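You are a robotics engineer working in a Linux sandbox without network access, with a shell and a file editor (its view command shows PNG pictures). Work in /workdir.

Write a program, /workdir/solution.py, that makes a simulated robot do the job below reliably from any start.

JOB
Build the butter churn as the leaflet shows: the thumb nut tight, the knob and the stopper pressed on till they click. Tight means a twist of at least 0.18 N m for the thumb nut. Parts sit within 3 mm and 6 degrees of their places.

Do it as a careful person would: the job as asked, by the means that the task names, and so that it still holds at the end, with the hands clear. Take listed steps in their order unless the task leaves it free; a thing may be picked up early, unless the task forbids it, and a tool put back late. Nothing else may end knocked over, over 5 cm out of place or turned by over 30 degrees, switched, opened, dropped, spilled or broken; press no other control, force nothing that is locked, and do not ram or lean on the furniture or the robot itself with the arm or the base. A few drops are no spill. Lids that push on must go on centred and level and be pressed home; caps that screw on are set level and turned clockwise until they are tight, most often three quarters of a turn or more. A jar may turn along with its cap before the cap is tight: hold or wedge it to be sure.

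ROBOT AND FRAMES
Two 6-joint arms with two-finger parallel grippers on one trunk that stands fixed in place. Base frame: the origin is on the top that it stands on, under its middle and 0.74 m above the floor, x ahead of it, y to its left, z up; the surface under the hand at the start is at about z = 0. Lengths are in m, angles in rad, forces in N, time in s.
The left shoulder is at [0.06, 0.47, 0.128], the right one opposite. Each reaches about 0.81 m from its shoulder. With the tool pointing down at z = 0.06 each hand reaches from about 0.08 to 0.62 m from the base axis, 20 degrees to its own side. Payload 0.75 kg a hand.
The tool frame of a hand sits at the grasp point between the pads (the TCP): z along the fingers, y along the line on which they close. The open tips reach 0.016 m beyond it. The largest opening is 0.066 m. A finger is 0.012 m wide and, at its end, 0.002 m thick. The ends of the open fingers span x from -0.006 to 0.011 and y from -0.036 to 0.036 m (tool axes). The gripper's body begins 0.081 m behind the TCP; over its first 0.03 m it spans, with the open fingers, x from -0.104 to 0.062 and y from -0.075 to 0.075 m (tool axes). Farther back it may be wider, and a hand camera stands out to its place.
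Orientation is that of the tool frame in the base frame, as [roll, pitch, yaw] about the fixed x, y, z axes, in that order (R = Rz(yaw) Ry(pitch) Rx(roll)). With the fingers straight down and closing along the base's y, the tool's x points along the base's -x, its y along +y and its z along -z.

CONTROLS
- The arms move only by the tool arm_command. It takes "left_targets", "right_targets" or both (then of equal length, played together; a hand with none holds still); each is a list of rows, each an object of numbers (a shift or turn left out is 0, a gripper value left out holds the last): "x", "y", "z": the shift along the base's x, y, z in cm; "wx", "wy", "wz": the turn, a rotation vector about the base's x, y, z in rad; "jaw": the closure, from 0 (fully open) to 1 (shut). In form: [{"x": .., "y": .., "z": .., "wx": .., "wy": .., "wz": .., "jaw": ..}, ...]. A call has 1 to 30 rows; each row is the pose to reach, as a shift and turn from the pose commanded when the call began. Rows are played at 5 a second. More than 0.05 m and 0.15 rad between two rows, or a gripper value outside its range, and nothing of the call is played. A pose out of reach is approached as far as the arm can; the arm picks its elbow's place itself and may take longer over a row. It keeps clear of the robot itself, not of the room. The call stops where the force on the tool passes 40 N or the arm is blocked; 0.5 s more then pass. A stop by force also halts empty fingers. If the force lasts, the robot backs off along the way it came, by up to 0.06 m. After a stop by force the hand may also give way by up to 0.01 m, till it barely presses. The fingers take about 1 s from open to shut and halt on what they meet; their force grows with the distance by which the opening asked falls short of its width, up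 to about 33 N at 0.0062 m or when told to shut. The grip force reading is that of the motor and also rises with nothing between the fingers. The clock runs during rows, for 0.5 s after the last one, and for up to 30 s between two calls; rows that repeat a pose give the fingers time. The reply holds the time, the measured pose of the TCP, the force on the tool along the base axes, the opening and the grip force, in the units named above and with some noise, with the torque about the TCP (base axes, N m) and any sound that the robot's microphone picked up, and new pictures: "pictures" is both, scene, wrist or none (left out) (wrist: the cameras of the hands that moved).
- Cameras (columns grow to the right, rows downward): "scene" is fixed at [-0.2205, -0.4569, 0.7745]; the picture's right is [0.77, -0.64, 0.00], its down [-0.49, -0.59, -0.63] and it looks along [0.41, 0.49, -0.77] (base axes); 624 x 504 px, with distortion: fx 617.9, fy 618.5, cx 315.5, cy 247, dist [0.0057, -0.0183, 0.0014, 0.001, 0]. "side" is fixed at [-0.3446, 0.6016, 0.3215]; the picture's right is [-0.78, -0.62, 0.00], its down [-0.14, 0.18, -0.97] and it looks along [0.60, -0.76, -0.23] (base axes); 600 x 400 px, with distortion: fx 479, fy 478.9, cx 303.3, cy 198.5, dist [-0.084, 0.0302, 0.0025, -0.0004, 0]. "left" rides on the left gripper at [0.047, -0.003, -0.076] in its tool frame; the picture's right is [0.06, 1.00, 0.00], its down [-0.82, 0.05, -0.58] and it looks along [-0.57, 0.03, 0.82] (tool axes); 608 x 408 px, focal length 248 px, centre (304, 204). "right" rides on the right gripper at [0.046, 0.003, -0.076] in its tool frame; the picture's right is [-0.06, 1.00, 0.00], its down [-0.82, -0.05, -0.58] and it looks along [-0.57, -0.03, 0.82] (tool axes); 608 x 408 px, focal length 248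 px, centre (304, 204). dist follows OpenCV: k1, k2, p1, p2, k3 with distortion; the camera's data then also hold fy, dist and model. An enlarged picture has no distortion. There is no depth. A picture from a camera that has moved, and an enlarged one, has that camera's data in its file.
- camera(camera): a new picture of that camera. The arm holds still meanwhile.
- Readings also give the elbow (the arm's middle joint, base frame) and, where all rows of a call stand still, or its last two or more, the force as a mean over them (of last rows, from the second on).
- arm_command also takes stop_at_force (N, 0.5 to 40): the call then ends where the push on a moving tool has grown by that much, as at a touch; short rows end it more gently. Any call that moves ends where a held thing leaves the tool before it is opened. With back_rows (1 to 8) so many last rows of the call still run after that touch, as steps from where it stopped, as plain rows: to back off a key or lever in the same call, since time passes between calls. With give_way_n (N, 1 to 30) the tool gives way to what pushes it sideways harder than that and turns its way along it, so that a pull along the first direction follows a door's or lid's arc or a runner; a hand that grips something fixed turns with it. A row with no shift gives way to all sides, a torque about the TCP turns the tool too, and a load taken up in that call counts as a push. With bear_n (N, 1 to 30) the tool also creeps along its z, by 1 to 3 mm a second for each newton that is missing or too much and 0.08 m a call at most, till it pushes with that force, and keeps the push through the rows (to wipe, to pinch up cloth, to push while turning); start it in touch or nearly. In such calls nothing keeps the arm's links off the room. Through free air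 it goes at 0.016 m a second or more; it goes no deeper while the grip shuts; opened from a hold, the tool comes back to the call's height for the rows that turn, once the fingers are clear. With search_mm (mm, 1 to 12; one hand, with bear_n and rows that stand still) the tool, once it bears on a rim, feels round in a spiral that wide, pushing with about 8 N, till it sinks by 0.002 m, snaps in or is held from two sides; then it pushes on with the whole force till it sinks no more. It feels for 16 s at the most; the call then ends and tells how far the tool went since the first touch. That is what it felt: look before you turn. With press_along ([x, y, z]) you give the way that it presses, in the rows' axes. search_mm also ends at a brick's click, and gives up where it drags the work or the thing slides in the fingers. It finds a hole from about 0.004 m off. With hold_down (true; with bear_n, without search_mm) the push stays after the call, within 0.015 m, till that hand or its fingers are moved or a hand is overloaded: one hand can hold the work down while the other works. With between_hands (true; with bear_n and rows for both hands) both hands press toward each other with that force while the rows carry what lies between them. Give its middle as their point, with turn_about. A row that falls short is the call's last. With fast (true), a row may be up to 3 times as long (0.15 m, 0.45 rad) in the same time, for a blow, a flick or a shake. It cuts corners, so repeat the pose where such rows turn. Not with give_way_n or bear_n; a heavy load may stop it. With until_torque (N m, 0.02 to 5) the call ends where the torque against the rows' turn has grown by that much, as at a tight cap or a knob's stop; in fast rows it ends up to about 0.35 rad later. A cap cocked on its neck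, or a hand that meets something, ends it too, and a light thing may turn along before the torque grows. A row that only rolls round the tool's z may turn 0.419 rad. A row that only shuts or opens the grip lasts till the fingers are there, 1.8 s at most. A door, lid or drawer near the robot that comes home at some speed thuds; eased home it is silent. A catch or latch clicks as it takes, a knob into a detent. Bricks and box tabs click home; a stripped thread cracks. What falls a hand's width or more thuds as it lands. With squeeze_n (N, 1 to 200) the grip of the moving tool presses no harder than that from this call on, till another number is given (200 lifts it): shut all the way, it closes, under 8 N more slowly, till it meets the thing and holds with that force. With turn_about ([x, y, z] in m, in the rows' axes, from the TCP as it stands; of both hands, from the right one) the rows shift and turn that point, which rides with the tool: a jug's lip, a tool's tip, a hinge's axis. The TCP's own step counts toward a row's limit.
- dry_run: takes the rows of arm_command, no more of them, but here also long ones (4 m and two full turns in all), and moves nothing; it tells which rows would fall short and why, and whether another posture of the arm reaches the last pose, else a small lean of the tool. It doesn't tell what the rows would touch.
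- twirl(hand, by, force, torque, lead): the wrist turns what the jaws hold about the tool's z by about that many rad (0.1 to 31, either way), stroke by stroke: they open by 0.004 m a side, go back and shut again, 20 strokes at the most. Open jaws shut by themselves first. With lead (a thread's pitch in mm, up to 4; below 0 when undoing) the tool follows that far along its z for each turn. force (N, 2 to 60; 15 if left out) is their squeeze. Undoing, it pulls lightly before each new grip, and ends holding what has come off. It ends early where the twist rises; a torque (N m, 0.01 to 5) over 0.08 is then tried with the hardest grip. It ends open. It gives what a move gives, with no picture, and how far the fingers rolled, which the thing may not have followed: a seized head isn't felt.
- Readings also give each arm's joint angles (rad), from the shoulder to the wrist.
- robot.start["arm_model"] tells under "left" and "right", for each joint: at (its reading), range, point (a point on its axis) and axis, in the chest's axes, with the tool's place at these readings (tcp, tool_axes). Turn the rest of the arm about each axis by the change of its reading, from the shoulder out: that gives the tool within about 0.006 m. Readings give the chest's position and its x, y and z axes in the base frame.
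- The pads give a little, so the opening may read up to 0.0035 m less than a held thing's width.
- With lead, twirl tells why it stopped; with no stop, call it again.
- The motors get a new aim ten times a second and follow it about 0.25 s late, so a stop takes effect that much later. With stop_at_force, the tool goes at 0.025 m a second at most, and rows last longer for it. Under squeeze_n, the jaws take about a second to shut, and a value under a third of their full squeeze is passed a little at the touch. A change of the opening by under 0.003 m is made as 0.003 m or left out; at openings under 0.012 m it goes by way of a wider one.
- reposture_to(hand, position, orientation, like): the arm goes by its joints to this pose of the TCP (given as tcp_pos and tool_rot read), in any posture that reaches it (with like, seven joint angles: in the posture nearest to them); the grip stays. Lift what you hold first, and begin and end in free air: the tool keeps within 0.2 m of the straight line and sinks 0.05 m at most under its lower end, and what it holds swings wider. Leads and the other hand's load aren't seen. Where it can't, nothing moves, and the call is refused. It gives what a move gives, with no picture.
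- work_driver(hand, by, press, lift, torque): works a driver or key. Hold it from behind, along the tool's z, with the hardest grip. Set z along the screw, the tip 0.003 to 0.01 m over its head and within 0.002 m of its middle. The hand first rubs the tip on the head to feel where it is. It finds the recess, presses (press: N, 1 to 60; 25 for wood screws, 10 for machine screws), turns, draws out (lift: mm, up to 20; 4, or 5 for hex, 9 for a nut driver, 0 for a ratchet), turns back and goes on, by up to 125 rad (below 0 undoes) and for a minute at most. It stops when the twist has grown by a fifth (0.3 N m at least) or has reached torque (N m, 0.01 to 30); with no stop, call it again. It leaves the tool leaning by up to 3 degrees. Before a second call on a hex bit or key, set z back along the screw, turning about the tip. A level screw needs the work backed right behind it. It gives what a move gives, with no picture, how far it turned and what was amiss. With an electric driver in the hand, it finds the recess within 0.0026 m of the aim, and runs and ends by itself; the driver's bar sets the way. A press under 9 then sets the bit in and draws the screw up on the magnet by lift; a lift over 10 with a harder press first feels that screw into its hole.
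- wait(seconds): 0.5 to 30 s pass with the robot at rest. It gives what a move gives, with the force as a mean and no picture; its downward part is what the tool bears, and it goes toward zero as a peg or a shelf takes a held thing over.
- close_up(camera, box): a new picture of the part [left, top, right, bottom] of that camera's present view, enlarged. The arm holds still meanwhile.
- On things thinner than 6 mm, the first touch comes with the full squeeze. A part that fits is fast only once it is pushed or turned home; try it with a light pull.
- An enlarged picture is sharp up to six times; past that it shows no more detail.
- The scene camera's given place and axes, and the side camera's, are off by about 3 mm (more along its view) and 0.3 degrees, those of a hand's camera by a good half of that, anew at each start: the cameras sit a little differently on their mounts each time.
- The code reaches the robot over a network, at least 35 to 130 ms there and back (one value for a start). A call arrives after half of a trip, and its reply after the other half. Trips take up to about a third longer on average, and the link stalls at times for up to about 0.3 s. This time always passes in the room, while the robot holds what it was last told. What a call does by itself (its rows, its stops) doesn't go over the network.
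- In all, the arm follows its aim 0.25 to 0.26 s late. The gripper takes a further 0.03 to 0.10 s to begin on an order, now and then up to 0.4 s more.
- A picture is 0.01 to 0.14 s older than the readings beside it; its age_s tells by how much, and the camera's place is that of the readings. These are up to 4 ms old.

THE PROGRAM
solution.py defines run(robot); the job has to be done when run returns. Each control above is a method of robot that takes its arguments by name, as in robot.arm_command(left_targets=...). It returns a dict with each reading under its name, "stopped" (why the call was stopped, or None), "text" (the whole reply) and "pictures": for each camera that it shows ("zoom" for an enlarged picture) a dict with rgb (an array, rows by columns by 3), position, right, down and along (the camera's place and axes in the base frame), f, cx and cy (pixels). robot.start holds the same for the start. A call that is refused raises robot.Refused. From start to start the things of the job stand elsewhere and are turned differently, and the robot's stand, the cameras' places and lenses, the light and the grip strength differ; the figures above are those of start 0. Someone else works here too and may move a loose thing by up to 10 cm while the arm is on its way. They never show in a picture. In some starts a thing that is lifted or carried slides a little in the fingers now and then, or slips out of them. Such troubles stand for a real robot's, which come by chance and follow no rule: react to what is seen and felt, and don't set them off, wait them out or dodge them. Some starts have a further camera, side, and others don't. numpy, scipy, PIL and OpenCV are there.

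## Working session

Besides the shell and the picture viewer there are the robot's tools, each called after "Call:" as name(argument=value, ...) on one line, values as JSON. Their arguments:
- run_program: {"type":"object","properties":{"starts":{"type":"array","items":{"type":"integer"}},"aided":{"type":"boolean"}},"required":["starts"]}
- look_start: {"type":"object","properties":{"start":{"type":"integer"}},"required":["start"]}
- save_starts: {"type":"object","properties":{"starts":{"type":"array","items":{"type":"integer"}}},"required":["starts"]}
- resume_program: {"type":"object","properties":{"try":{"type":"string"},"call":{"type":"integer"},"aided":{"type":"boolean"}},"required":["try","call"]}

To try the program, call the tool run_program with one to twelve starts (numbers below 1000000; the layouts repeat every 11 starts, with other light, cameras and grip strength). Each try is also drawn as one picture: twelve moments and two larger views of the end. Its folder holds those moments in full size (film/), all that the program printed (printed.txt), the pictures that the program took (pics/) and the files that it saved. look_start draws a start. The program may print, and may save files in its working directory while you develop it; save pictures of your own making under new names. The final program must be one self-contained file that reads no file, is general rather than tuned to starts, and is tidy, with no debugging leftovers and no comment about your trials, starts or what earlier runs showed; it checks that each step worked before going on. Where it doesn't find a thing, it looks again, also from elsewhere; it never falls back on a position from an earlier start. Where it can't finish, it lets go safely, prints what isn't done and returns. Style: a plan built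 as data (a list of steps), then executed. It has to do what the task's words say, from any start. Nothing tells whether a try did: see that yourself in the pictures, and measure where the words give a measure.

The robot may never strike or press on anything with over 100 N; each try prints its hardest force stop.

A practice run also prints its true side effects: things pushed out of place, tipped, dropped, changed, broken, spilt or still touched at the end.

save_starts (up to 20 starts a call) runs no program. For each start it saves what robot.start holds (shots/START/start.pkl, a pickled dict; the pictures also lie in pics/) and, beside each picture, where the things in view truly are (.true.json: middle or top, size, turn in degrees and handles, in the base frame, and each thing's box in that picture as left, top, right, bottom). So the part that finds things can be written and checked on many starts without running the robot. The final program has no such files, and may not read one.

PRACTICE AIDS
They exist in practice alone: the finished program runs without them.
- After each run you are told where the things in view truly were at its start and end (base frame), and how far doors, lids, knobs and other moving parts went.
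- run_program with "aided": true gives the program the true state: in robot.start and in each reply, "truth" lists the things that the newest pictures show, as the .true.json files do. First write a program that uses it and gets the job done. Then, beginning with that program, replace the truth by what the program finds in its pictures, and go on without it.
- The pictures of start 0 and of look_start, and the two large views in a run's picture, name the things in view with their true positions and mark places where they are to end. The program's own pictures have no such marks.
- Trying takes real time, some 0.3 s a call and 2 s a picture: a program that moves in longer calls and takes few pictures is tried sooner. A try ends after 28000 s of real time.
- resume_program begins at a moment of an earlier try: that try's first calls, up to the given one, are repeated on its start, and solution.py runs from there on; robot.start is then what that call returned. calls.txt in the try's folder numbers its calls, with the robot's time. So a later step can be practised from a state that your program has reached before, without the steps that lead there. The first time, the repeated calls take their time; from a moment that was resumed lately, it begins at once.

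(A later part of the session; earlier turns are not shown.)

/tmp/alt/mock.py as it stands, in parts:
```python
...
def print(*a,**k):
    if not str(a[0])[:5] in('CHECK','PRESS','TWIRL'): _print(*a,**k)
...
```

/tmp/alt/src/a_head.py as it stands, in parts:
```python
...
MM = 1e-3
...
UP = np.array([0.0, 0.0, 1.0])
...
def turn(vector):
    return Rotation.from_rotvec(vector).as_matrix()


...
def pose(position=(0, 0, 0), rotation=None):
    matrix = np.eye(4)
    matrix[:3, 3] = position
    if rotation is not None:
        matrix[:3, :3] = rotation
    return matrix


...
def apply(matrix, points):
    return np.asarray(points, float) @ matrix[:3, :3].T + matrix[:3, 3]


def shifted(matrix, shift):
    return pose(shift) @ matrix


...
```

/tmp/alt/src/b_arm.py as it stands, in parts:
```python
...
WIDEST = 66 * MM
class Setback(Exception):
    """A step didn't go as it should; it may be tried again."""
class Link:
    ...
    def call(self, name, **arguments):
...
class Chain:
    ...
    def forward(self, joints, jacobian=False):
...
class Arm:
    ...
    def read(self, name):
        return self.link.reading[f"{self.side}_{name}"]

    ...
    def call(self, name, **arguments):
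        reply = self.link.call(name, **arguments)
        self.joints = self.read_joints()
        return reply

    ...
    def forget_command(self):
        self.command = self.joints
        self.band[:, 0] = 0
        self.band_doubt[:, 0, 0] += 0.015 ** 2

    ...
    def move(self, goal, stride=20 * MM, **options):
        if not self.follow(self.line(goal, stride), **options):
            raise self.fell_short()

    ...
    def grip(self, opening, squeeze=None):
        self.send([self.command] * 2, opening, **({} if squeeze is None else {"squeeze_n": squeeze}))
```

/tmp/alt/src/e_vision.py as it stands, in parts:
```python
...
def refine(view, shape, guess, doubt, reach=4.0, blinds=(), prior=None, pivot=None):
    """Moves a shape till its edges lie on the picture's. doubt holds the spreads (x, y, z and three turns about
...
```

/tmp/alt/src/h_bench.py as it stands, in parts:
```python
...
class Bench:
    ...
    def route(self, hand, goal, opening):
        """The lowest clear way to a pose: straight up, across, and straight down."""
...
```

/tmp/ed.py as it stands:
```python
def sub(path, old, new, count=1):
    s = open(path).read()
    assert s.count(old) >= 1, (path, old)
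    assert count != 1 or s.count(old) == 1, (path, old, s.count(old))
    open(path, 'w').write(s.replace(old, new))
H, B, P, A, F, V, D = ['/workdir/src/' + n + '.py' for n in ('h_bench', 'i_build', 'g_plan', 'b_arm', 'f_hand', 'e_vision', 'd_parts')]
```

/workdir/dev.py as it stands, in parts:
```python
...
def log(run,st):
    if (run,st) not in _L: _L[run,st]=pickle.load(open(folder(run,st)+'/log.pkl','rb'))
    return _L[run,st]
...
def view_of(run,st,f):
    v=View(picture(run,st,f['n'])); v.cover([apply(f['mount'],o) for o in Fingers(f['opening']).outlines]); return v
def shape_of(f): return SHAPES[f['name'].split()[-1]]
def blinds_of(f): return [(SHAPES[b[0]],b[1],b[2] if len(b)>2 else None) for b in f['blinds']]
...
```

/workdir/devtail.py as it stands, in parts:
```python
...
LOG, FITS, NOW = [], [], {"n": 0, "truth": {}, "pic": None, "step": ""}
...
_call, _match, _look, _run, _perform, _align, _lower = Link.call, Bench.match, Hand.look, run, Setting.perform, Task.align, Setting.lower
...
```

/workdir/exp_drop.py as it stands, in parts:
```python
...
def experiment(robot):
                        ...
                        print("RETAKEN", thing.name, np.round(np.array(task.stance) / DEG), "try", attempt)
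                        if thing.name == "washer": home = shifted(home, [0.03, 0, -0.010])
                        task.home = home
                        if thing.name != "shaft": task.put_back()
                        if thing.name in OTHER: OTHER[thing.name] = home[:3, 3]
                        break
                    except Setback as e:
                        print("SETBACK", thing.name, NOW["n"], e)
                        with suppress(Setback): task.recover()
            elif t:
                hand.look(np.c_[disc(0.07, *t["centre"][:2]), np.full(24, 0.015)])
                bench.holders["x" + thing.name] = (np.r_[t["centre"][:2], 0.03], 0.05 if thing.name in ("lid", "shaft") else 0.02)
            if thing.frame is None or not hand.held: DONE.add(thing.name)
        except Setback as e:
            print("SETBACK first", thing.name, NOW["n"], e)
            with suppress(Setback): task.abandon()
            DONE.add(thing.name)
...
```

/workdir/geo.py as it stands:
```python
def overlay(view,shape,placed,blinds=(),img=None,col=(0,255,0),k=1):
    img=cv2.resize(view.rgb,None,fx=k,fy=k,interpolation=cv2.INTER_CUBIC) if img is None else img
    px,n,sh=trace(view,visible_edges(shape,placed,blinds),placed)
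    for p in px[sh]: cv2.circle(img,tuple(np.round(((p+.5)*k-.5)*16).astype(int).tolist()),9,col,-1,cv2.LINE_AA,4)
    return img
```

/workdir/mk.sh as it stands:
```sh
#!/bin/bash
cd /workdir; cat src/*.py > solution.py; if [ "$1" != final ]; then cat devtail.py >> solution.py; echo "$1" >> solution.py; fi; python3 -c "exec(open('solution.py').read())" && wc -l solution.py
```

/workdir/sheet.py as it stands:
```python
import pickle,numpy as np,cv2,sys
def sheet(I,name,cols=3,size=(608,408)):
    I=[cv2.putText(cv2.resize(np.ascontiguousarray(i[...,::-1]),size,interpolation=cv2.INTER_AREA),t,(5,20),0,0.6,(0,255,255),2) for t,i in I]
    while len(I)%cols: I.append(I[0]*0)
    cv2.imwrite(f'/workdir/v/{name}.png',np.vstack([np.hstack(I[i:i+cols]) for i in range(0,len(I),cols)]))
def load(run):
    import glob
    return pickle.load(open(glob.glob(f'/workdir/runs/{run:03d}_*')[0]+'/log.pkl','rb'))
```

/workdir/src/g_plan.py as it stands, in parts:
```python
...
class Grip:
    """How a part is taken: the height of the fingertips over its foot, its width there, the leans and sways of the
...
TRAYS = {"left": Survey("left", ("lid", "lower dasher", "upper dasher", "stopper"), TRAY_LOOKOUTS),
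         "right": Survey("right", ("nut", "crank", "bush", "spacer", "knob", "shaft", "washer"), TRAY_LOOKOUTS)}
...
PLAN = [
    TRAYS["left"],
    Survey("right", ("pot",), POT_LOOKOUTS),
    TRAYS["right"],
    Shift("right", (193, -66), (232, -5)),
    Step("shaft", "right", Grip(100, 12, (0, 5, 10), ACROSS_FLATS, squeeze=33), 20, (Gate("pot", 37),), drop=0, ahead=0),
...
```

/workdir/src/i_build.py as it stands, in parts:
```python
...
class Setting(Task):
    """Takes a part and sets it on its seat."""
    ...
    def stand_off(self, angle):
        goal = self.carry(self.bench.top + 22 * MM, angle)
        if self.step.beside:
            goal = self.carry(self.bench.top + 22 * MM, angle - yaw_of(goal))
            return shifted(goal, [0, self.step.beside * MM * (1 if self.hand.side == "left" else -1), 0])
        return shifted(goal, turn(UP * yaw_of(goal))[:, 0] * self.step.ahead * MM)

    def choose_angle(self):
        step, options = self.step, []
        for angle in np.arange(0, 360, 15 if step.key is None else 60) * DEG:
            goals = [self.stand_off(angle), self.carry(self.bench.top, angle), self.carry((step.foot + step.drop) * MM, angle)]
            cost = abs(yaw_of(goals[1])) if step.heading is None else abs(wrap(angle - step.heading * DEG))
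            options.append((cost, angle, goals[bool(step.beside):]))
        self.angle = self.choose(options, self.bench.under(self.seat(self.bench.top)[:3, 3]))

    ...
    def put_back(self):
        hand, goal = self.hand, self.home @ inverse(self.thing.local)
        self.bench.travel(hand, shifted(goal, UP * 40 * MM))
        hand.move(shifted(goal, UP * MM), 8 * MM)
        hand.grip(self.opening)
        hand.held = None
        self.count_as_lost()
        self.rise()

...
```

```bash
cd /workdir; cat > /tmp/q.py <<'E'
exec(open('/workdir/dev.py').read())
def flipped(T,h): return T@pose(UP*h,turn([np.pi,0,0]))
def test(run,st,name,after=0,k=2):
    F=[f for f in log(run,st)['fits'] if f['name']==name and f['step']==name and f['n']>after and f['count'] and not f['held'] and f['args'][0]==5*MM][:k]
    out=[]
    for f in F:
        v=view_of(run,st,f); sh=shape_of(f); h=sh.face[2]
        G=flipped(f['pose'],h)
        sc=[refine(v,sh,shifted(G,f['pose'][:3,2]*dz),[2*MM,2*MM,4*MM,.1,.1,.05],8,blinds_of(f)).score for dz in (-3*MM,0,3*MM)]
        out.append(f"{f['score']:.2f}/{max(sc):.2f}")
    return ' '.join(out)
print('801 upside down',test(26,801,'crank',362), 'before',test(26,801,'crank'))
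print('909 nut first',test(27,909,'nut'))
for name in ('crank','nut','bush','knob','stopper','lid','lower dasher'):
    print(name,' | '.join(test(27,st,name,0,1) for st in range(900,912)))
E
python3 /tmp/q.py; awk '/== crank/,/== washer/' runs/026_start801/debug.txt | grep -v "held\|trim\|dip\|align" | sed -n 12,50p | cut -c1-130
```

```text
801 upside down 0.47/0.55 0.39/0.55 before 0.69/0.82 0.72/0.79
909 nut first 0.84/0.53 0.86/0.53
crank 0.65/0.73 | 0.68/0.75 | 0.67/0.75 | 0.73/0.80 | 0.68/0.75 | 0.70/0.80 | 0.68/0.77 | 0.66/0.72 | 0.69/0.76 | 0.72/0.78 | 0.67/0.74 | 0.70/0.78
nut 0.81/0.51 | 0.86/0.53 | 0.80/0.49 | 0.84/0.52 | 0.86/0.52 | 0.77/0.45 | 0.78/0.48 | 0.75/0.47 | 0.85/0.53 | 0.84/0.53 | 0.84/0.52 | 0.86/0.53
bush 0.75/0.27 | 0.77/0.30 | 0.70/0.23 | 0.77/0.26 | 0.84/0.26 | 0.84/0.32 | 0.80/0.26 | 0.67/0.22 | 0.79/0.27 | 0.85/0.31 | 0.75/0.29 | 0.78/0.28
knob 0.84/0.71 | 0.93/0.87 | 0.81/0.67 | 0.90/0.80 | 0.93/0.84 | 0.87/0.81 | 0.87/0.78 | 0.81/0.72 | 0.89/0.77 |  | 0.87/0.80 | 0.87/0.78
stopper 0.83/0.27 | 0.87/0.27 | 0.89/0.26 | 0.87/0.27 | 0.88/0.24 | 0.87/0.26 | 0.85/0.28 | 0.83/0.24 | 0.89/0.27 | 0.88/0.26 | 0.80/0.25 | 0.83/0.26
lid 0.53/0.37 | 0.63/0.36 | 0.62/0.38 | 0.61/0.39 | 0.59/0.37 | 0.58/0.37 | 0.65/0.37 | 0.57/0.37 | 0.64/0.36 | 0.55/0.37 | 0.57/0.36 | 0.57/0.37
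lower dasher 0.46/0.29 | 0.49/0.31 | 0.51/0.33 | 0.49/0.29 | 0.51/0.36 | 0.48/0.35 | 0.48/0.31 | 0.43/0.28 | 0.53/0.37 | 0.48/0.35 | 0.45/0.31 | 0.45/0.33
     #376 crank s8 0.18/451 NO d [-6.7 -0.2 -0.2] err [123  79 153] tilt 164/4.0 yaw -11
     #377 crank s8 0.28/437 NO d [-6.7  0.4  5.2] err [118  75 167] tilt 164/2.0 yaw -26
SETBACK crank #377: the crank isn't seen on the churn
     #383 lid s4 0.78/382 d [-0.5  0.1 -0.8] err [ 3  6 -3] tilt 0/0.3 yaw -1
     #384 lid s25 0.76/382 d [-0.   0.2  0. ] err [ 3  6 -2] tilt 0/0.3 yaw -2
     #384 lid s2 0.75/381 d [0. 0. 0.] err [ 3  6 -2] tilt 0/0.3 yaw -2
     #385 shaft s3 0.59/177 d [ 1.  -0.5 -0.1] err [ 3  6 -2] tilt 0/0.2 yaw 5
== crank #385 t 489.9 offsets [ 0.  -0.1  0.1  3.8 -3.7 -0.5]
     #387 crank s8 0.18/442 NO d [-5.1  1.9  1.2] err [122  78 147] tilt 164/1.1 yaw -19
     #388 crank s8 0.16/380 NO d [-6.6  0.5  0.6] err [109  72 155] tilt 164/1.1 yaw -45
     #389 crank s8 0.25/383 NO d [-6.8 -0.4  5.9] err [114  73 168] tilt 164/2.7 yaw -35
SETBACK crank #389: the crank isn't seen on the churn
== crank #391 t 501.0 offsets [ 0.  -0.1  0.1  3.8 -3.7 -0.5]
== survey right #392
     #396 nut s4 0.73/259 d [-0.   0.2  0.9] err [7 5 1] tilt 0/1.9
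     #397 crank s4 0.36/470 d [-0.2  0.4  0.9] err [5 8 8] tilt 164/11.0 yaw 3
     #398 crank s4 0.35/400 d [ 1.2  1.3 -7.2] err [-20   2   0] tilt 164/7.9 yaw -142
     #399 crank s4 0.21/476 NO d [-0.2  0.3 -3.1] err [ 4 10  1] tilt 164/0.2 yaw 177
     #400 knob s4 0.30/322 NO d [  1.2  -1.9 -22.3] err [ -2 -97 -15] tilt 88/4.7
     #401 knob s4 0.19/281 NO d [ 0.2 -2.3  1.2] err [ 6 -3  7] tilt 88/3.7
     #402 knob s4 0.15/269 NO d [ 0.5 -1.1  3.8] err [ 0  8 10] tilt 88/0.7
     #403 washer s4 0.67/475 d [-1.   1.2  2.5] err [8 5 0] tilt 0/0.2
     #416 knob s4 0.13/318 NO d [-0.3  0.2 -1.1] err [ 5 10  4] tilt 88/1.3
     #417 knob s4 0.21/314 NO d [-0.1 -0.1 -1.8] err [11 -4  4] tilt 88/1.5
     #427 knob s4 0.21/322 NO d [-0.2  0.2 -2.5] err [11 -4  3] tilt 88/2.8
     #431 knob s4 0.18/309 NO d [-0.2  1.   4.5] err [ 8  4 10] tilt 88/2.8
     #432 knob s4 0.17/282 NO d [ 0.8 -1.3 -1.2] err [ 6 13  6] tilt 88/2.6
     #433 knob s4 0.14/172 NO d [-0.1 -0.2 -0.3] err [ -9 163   5] tilt 88/3.8
     #443 knob s4 0.25/122 NO d [-0.1 -0.2  1.3] err [118 170   8] tilt 88/0.7
     #444 knob s4 0.15/276 NO d [ 1.6 -2.4 -5.5] err [ 6 13  3] tilt 88/2.8
     #445 knob s4 0.18/310 NO d [0.3 0.4 2.4] err [ 8  4 11] tilt 88/3.6
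     #449 knob s4 0.21/333 NO d [ 0.2  0.5 -1.7] err [ 7  0 -1] tilt 88/2.1
     #459 knob s4 0.22/337 NO d [-0.  -0.5  0.9] err [  9 -11   7] tilt 88/1.7
     #460 knob s4 0.17/336 NO d [-0.7 -0.1  1.4] err [ 5 -1  5] tilt 88/1.7
     #464 knob s4 0.23/244 NO d [ 0.4 -0.2  3.9] err [143  65  10] tilt 88/3.6
     #465 knob s4 0.18/336 NO d [-0.   0.4  1.8] err [259 168  12] tilt 88/2.9
     #466 knob s4 0.17/335 NO d [-0.5 -0.6  0. ] err [253 150   7] tilt 88/4.2
     #476 knob s4 0.21/117 NO d [-0.  -0.5 -1.2] err [ 95 209   5] tilt 88/3.2
     #477 knob s4 0.17/216 NO d [ 0.2  0.  -0.4] err [15  5  6] tilt 88/2.3
```

```bash
cd /workdir; cat > /tmp/e.py <<'E'
exec(open('/tmp/ed.py').read())
sub(B,'''        hand.move(shifted(goal, UP * MM), 8 * MM)
        hand.grip(self.opening)
''','''        with suppress(Setback):
            hand.move(shifted(goal, UP * MM), 8 * MM, stop_at_force=15)
        hand.grip(self.opening)
''')
E
python3 /tmp/e.py; cat > exp_inject.py <<'E'
import random
class Skip(Exception): pass
DROPPED, RNG = set(), random.Random()
CHANCE = {"shaft": 0, "lid": 0.35, "bush": 0.4, "crank": 0.25, "lower dasher": 0.35, "upper dasher": 0.5, "spacer": 0.4, "stopper": 0.6, "washer": 0.6, "nut": 0.5, "knob": 0.3}
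_hover, _carry = Setting.hover_over_stack, carry_out
def _hovered(s):
    bench, hand, thing = s.bench, s.hand, s.thing
    if thing.name not in DROPPED:
        DROPPED.add(thing.name)
        if RNG.random() < CHANCE[thing.name]:
            s.gate, s.touching = s.step.gates[0], False; s.choose_angle()
            path = bench.route(hand, s.stand_off(s.angle), None)[:29]
            k = RNG.randrange(len(path) // 4, len(path) - 1)
            rows = hand.rows(np.array(path[:k + 2]) + hand.band[:, 0])
            for r in rows[k:]: r["jaw"] = float(1 - (s.grip.width + 14) * MM / WIDEST)
            hand.call("arm_command", **{f"{hand.side}_targets": rows}); hand.forget_command(); hand.call("wait", seconds=1.5); hand.grip(0)
            at, found = hand.chain.forward(path[k])[:3, 3], []
            for cam in ("scene", hand.side):
                bench.link.call("camera", camera=cam); found += NOW["truth"].get(thing.name.split()[-1], [])
            if thing.name.endswith("dasher"):
                other = bench.things["lower dasher" if thing.name[0] == "u" else "upper dasher"]
                if other.frame: found = [t for t in found if np.linalg.norm(np.array(t["centre"]) - apply(other.pose, UP * 0.012)) > 0.016]
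            t = found[0] if found else None
            print("DROP", thing.name, NOW["n"], "from", np.round(at * 1e3), "to", t and (t["centre"], t["tilt"]))
            if t and t["tilt"] > 40 and not (t["tilt"] > 140 and thing.name in ("washer", "spacer")):
                hand.held = thing.frame = None; bench.holders["x" + thing.name] = (np.r_[t["centre"][:2], 0.03], 0.03)
                raise Skip(thing.name)
            raise Setback("let fall")
    _hover(s)
def _carried(task):
    try: return _carry(task)
    except Skip as e:
        print("SKIP", e)
        if str(e) in ("lid", "bush", "crank", "lower dasher"): return e
        side = task.hand.side; TRAYS[side] = replace(TRAYS[side], parts=tuple(p for p in TRAYS[side].parts if p != str(e)))
        if str(e) == "spacer": DROPPED.add("upper dasher"); STEP("upper dasher", foot=66.5, drop=17)
        if str(e) == "washer": STEP("nut", foot=157)
def STEP(part, **kw):
    step = next(p for p in PLAN if getattr(p, "part", "") == part)
    for k, v in kw.items(): object.__setattr__(step, k, v)
Setting.hover_over_stack, carry_out = _hovered, _carried
TRIES = 5
def experiment(robot):
    RNG.seed(int(np.abs(robot.start["pictures"]["scene"]["position"]).sum() * 1e7))
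    if RNG.random() < 0.6: print("LEANING NUT"); STEP("nut", grip=Grip(5.5, 28.8, (RNG.choice((9, 18, 24)),), pad=0.5))
    _run(robot)
RESUME = experiment
E
./mk.sh "$(cat exp_inject.py)"; cd /workdir; python3 mock.py 0 3 | cut -c1-400
```

```text
2087 solution.py
0 12: drag yaw 90 shaft 29/0/0>-0|lower d 28/18/0>60|spacer -60/18/0>1|upper d 28/18/0>60|lid -32/20/0>75 h15|bush -0/18/0>1|stopper 20/18/0>37|crank -66/24/3>-35 h-60|washer -0/18/0>1|nut -40/0/0>0|knob -0/18/0>1|clock 370 pics 133 cpu 9
3 12: drag yaw 90 shaft 25/0/0>-0|lower d 29/18/0>60|spacer -60/18/0>5|upper d 29/18/0>60|lid -41/20/0>80 h30|bush 0/18/0>5|stopper 0/18/0>31|crank -70/24/3>-35 h-60|washer 0/18/0>5|nut 40/0/0>0|knob 0/18/0>5|clock 367 pics 133 cpu 8
```

```bash
cd /workdir; sed -i 's/, 8 \* MM, stop_at_force=15)/, 8 * MM)/' src/i_build.py; grep -n "stop_at_force" src/*; ./mk.sh "$(cat exp_inject.py)"
```

```text
2087 solution.py
```

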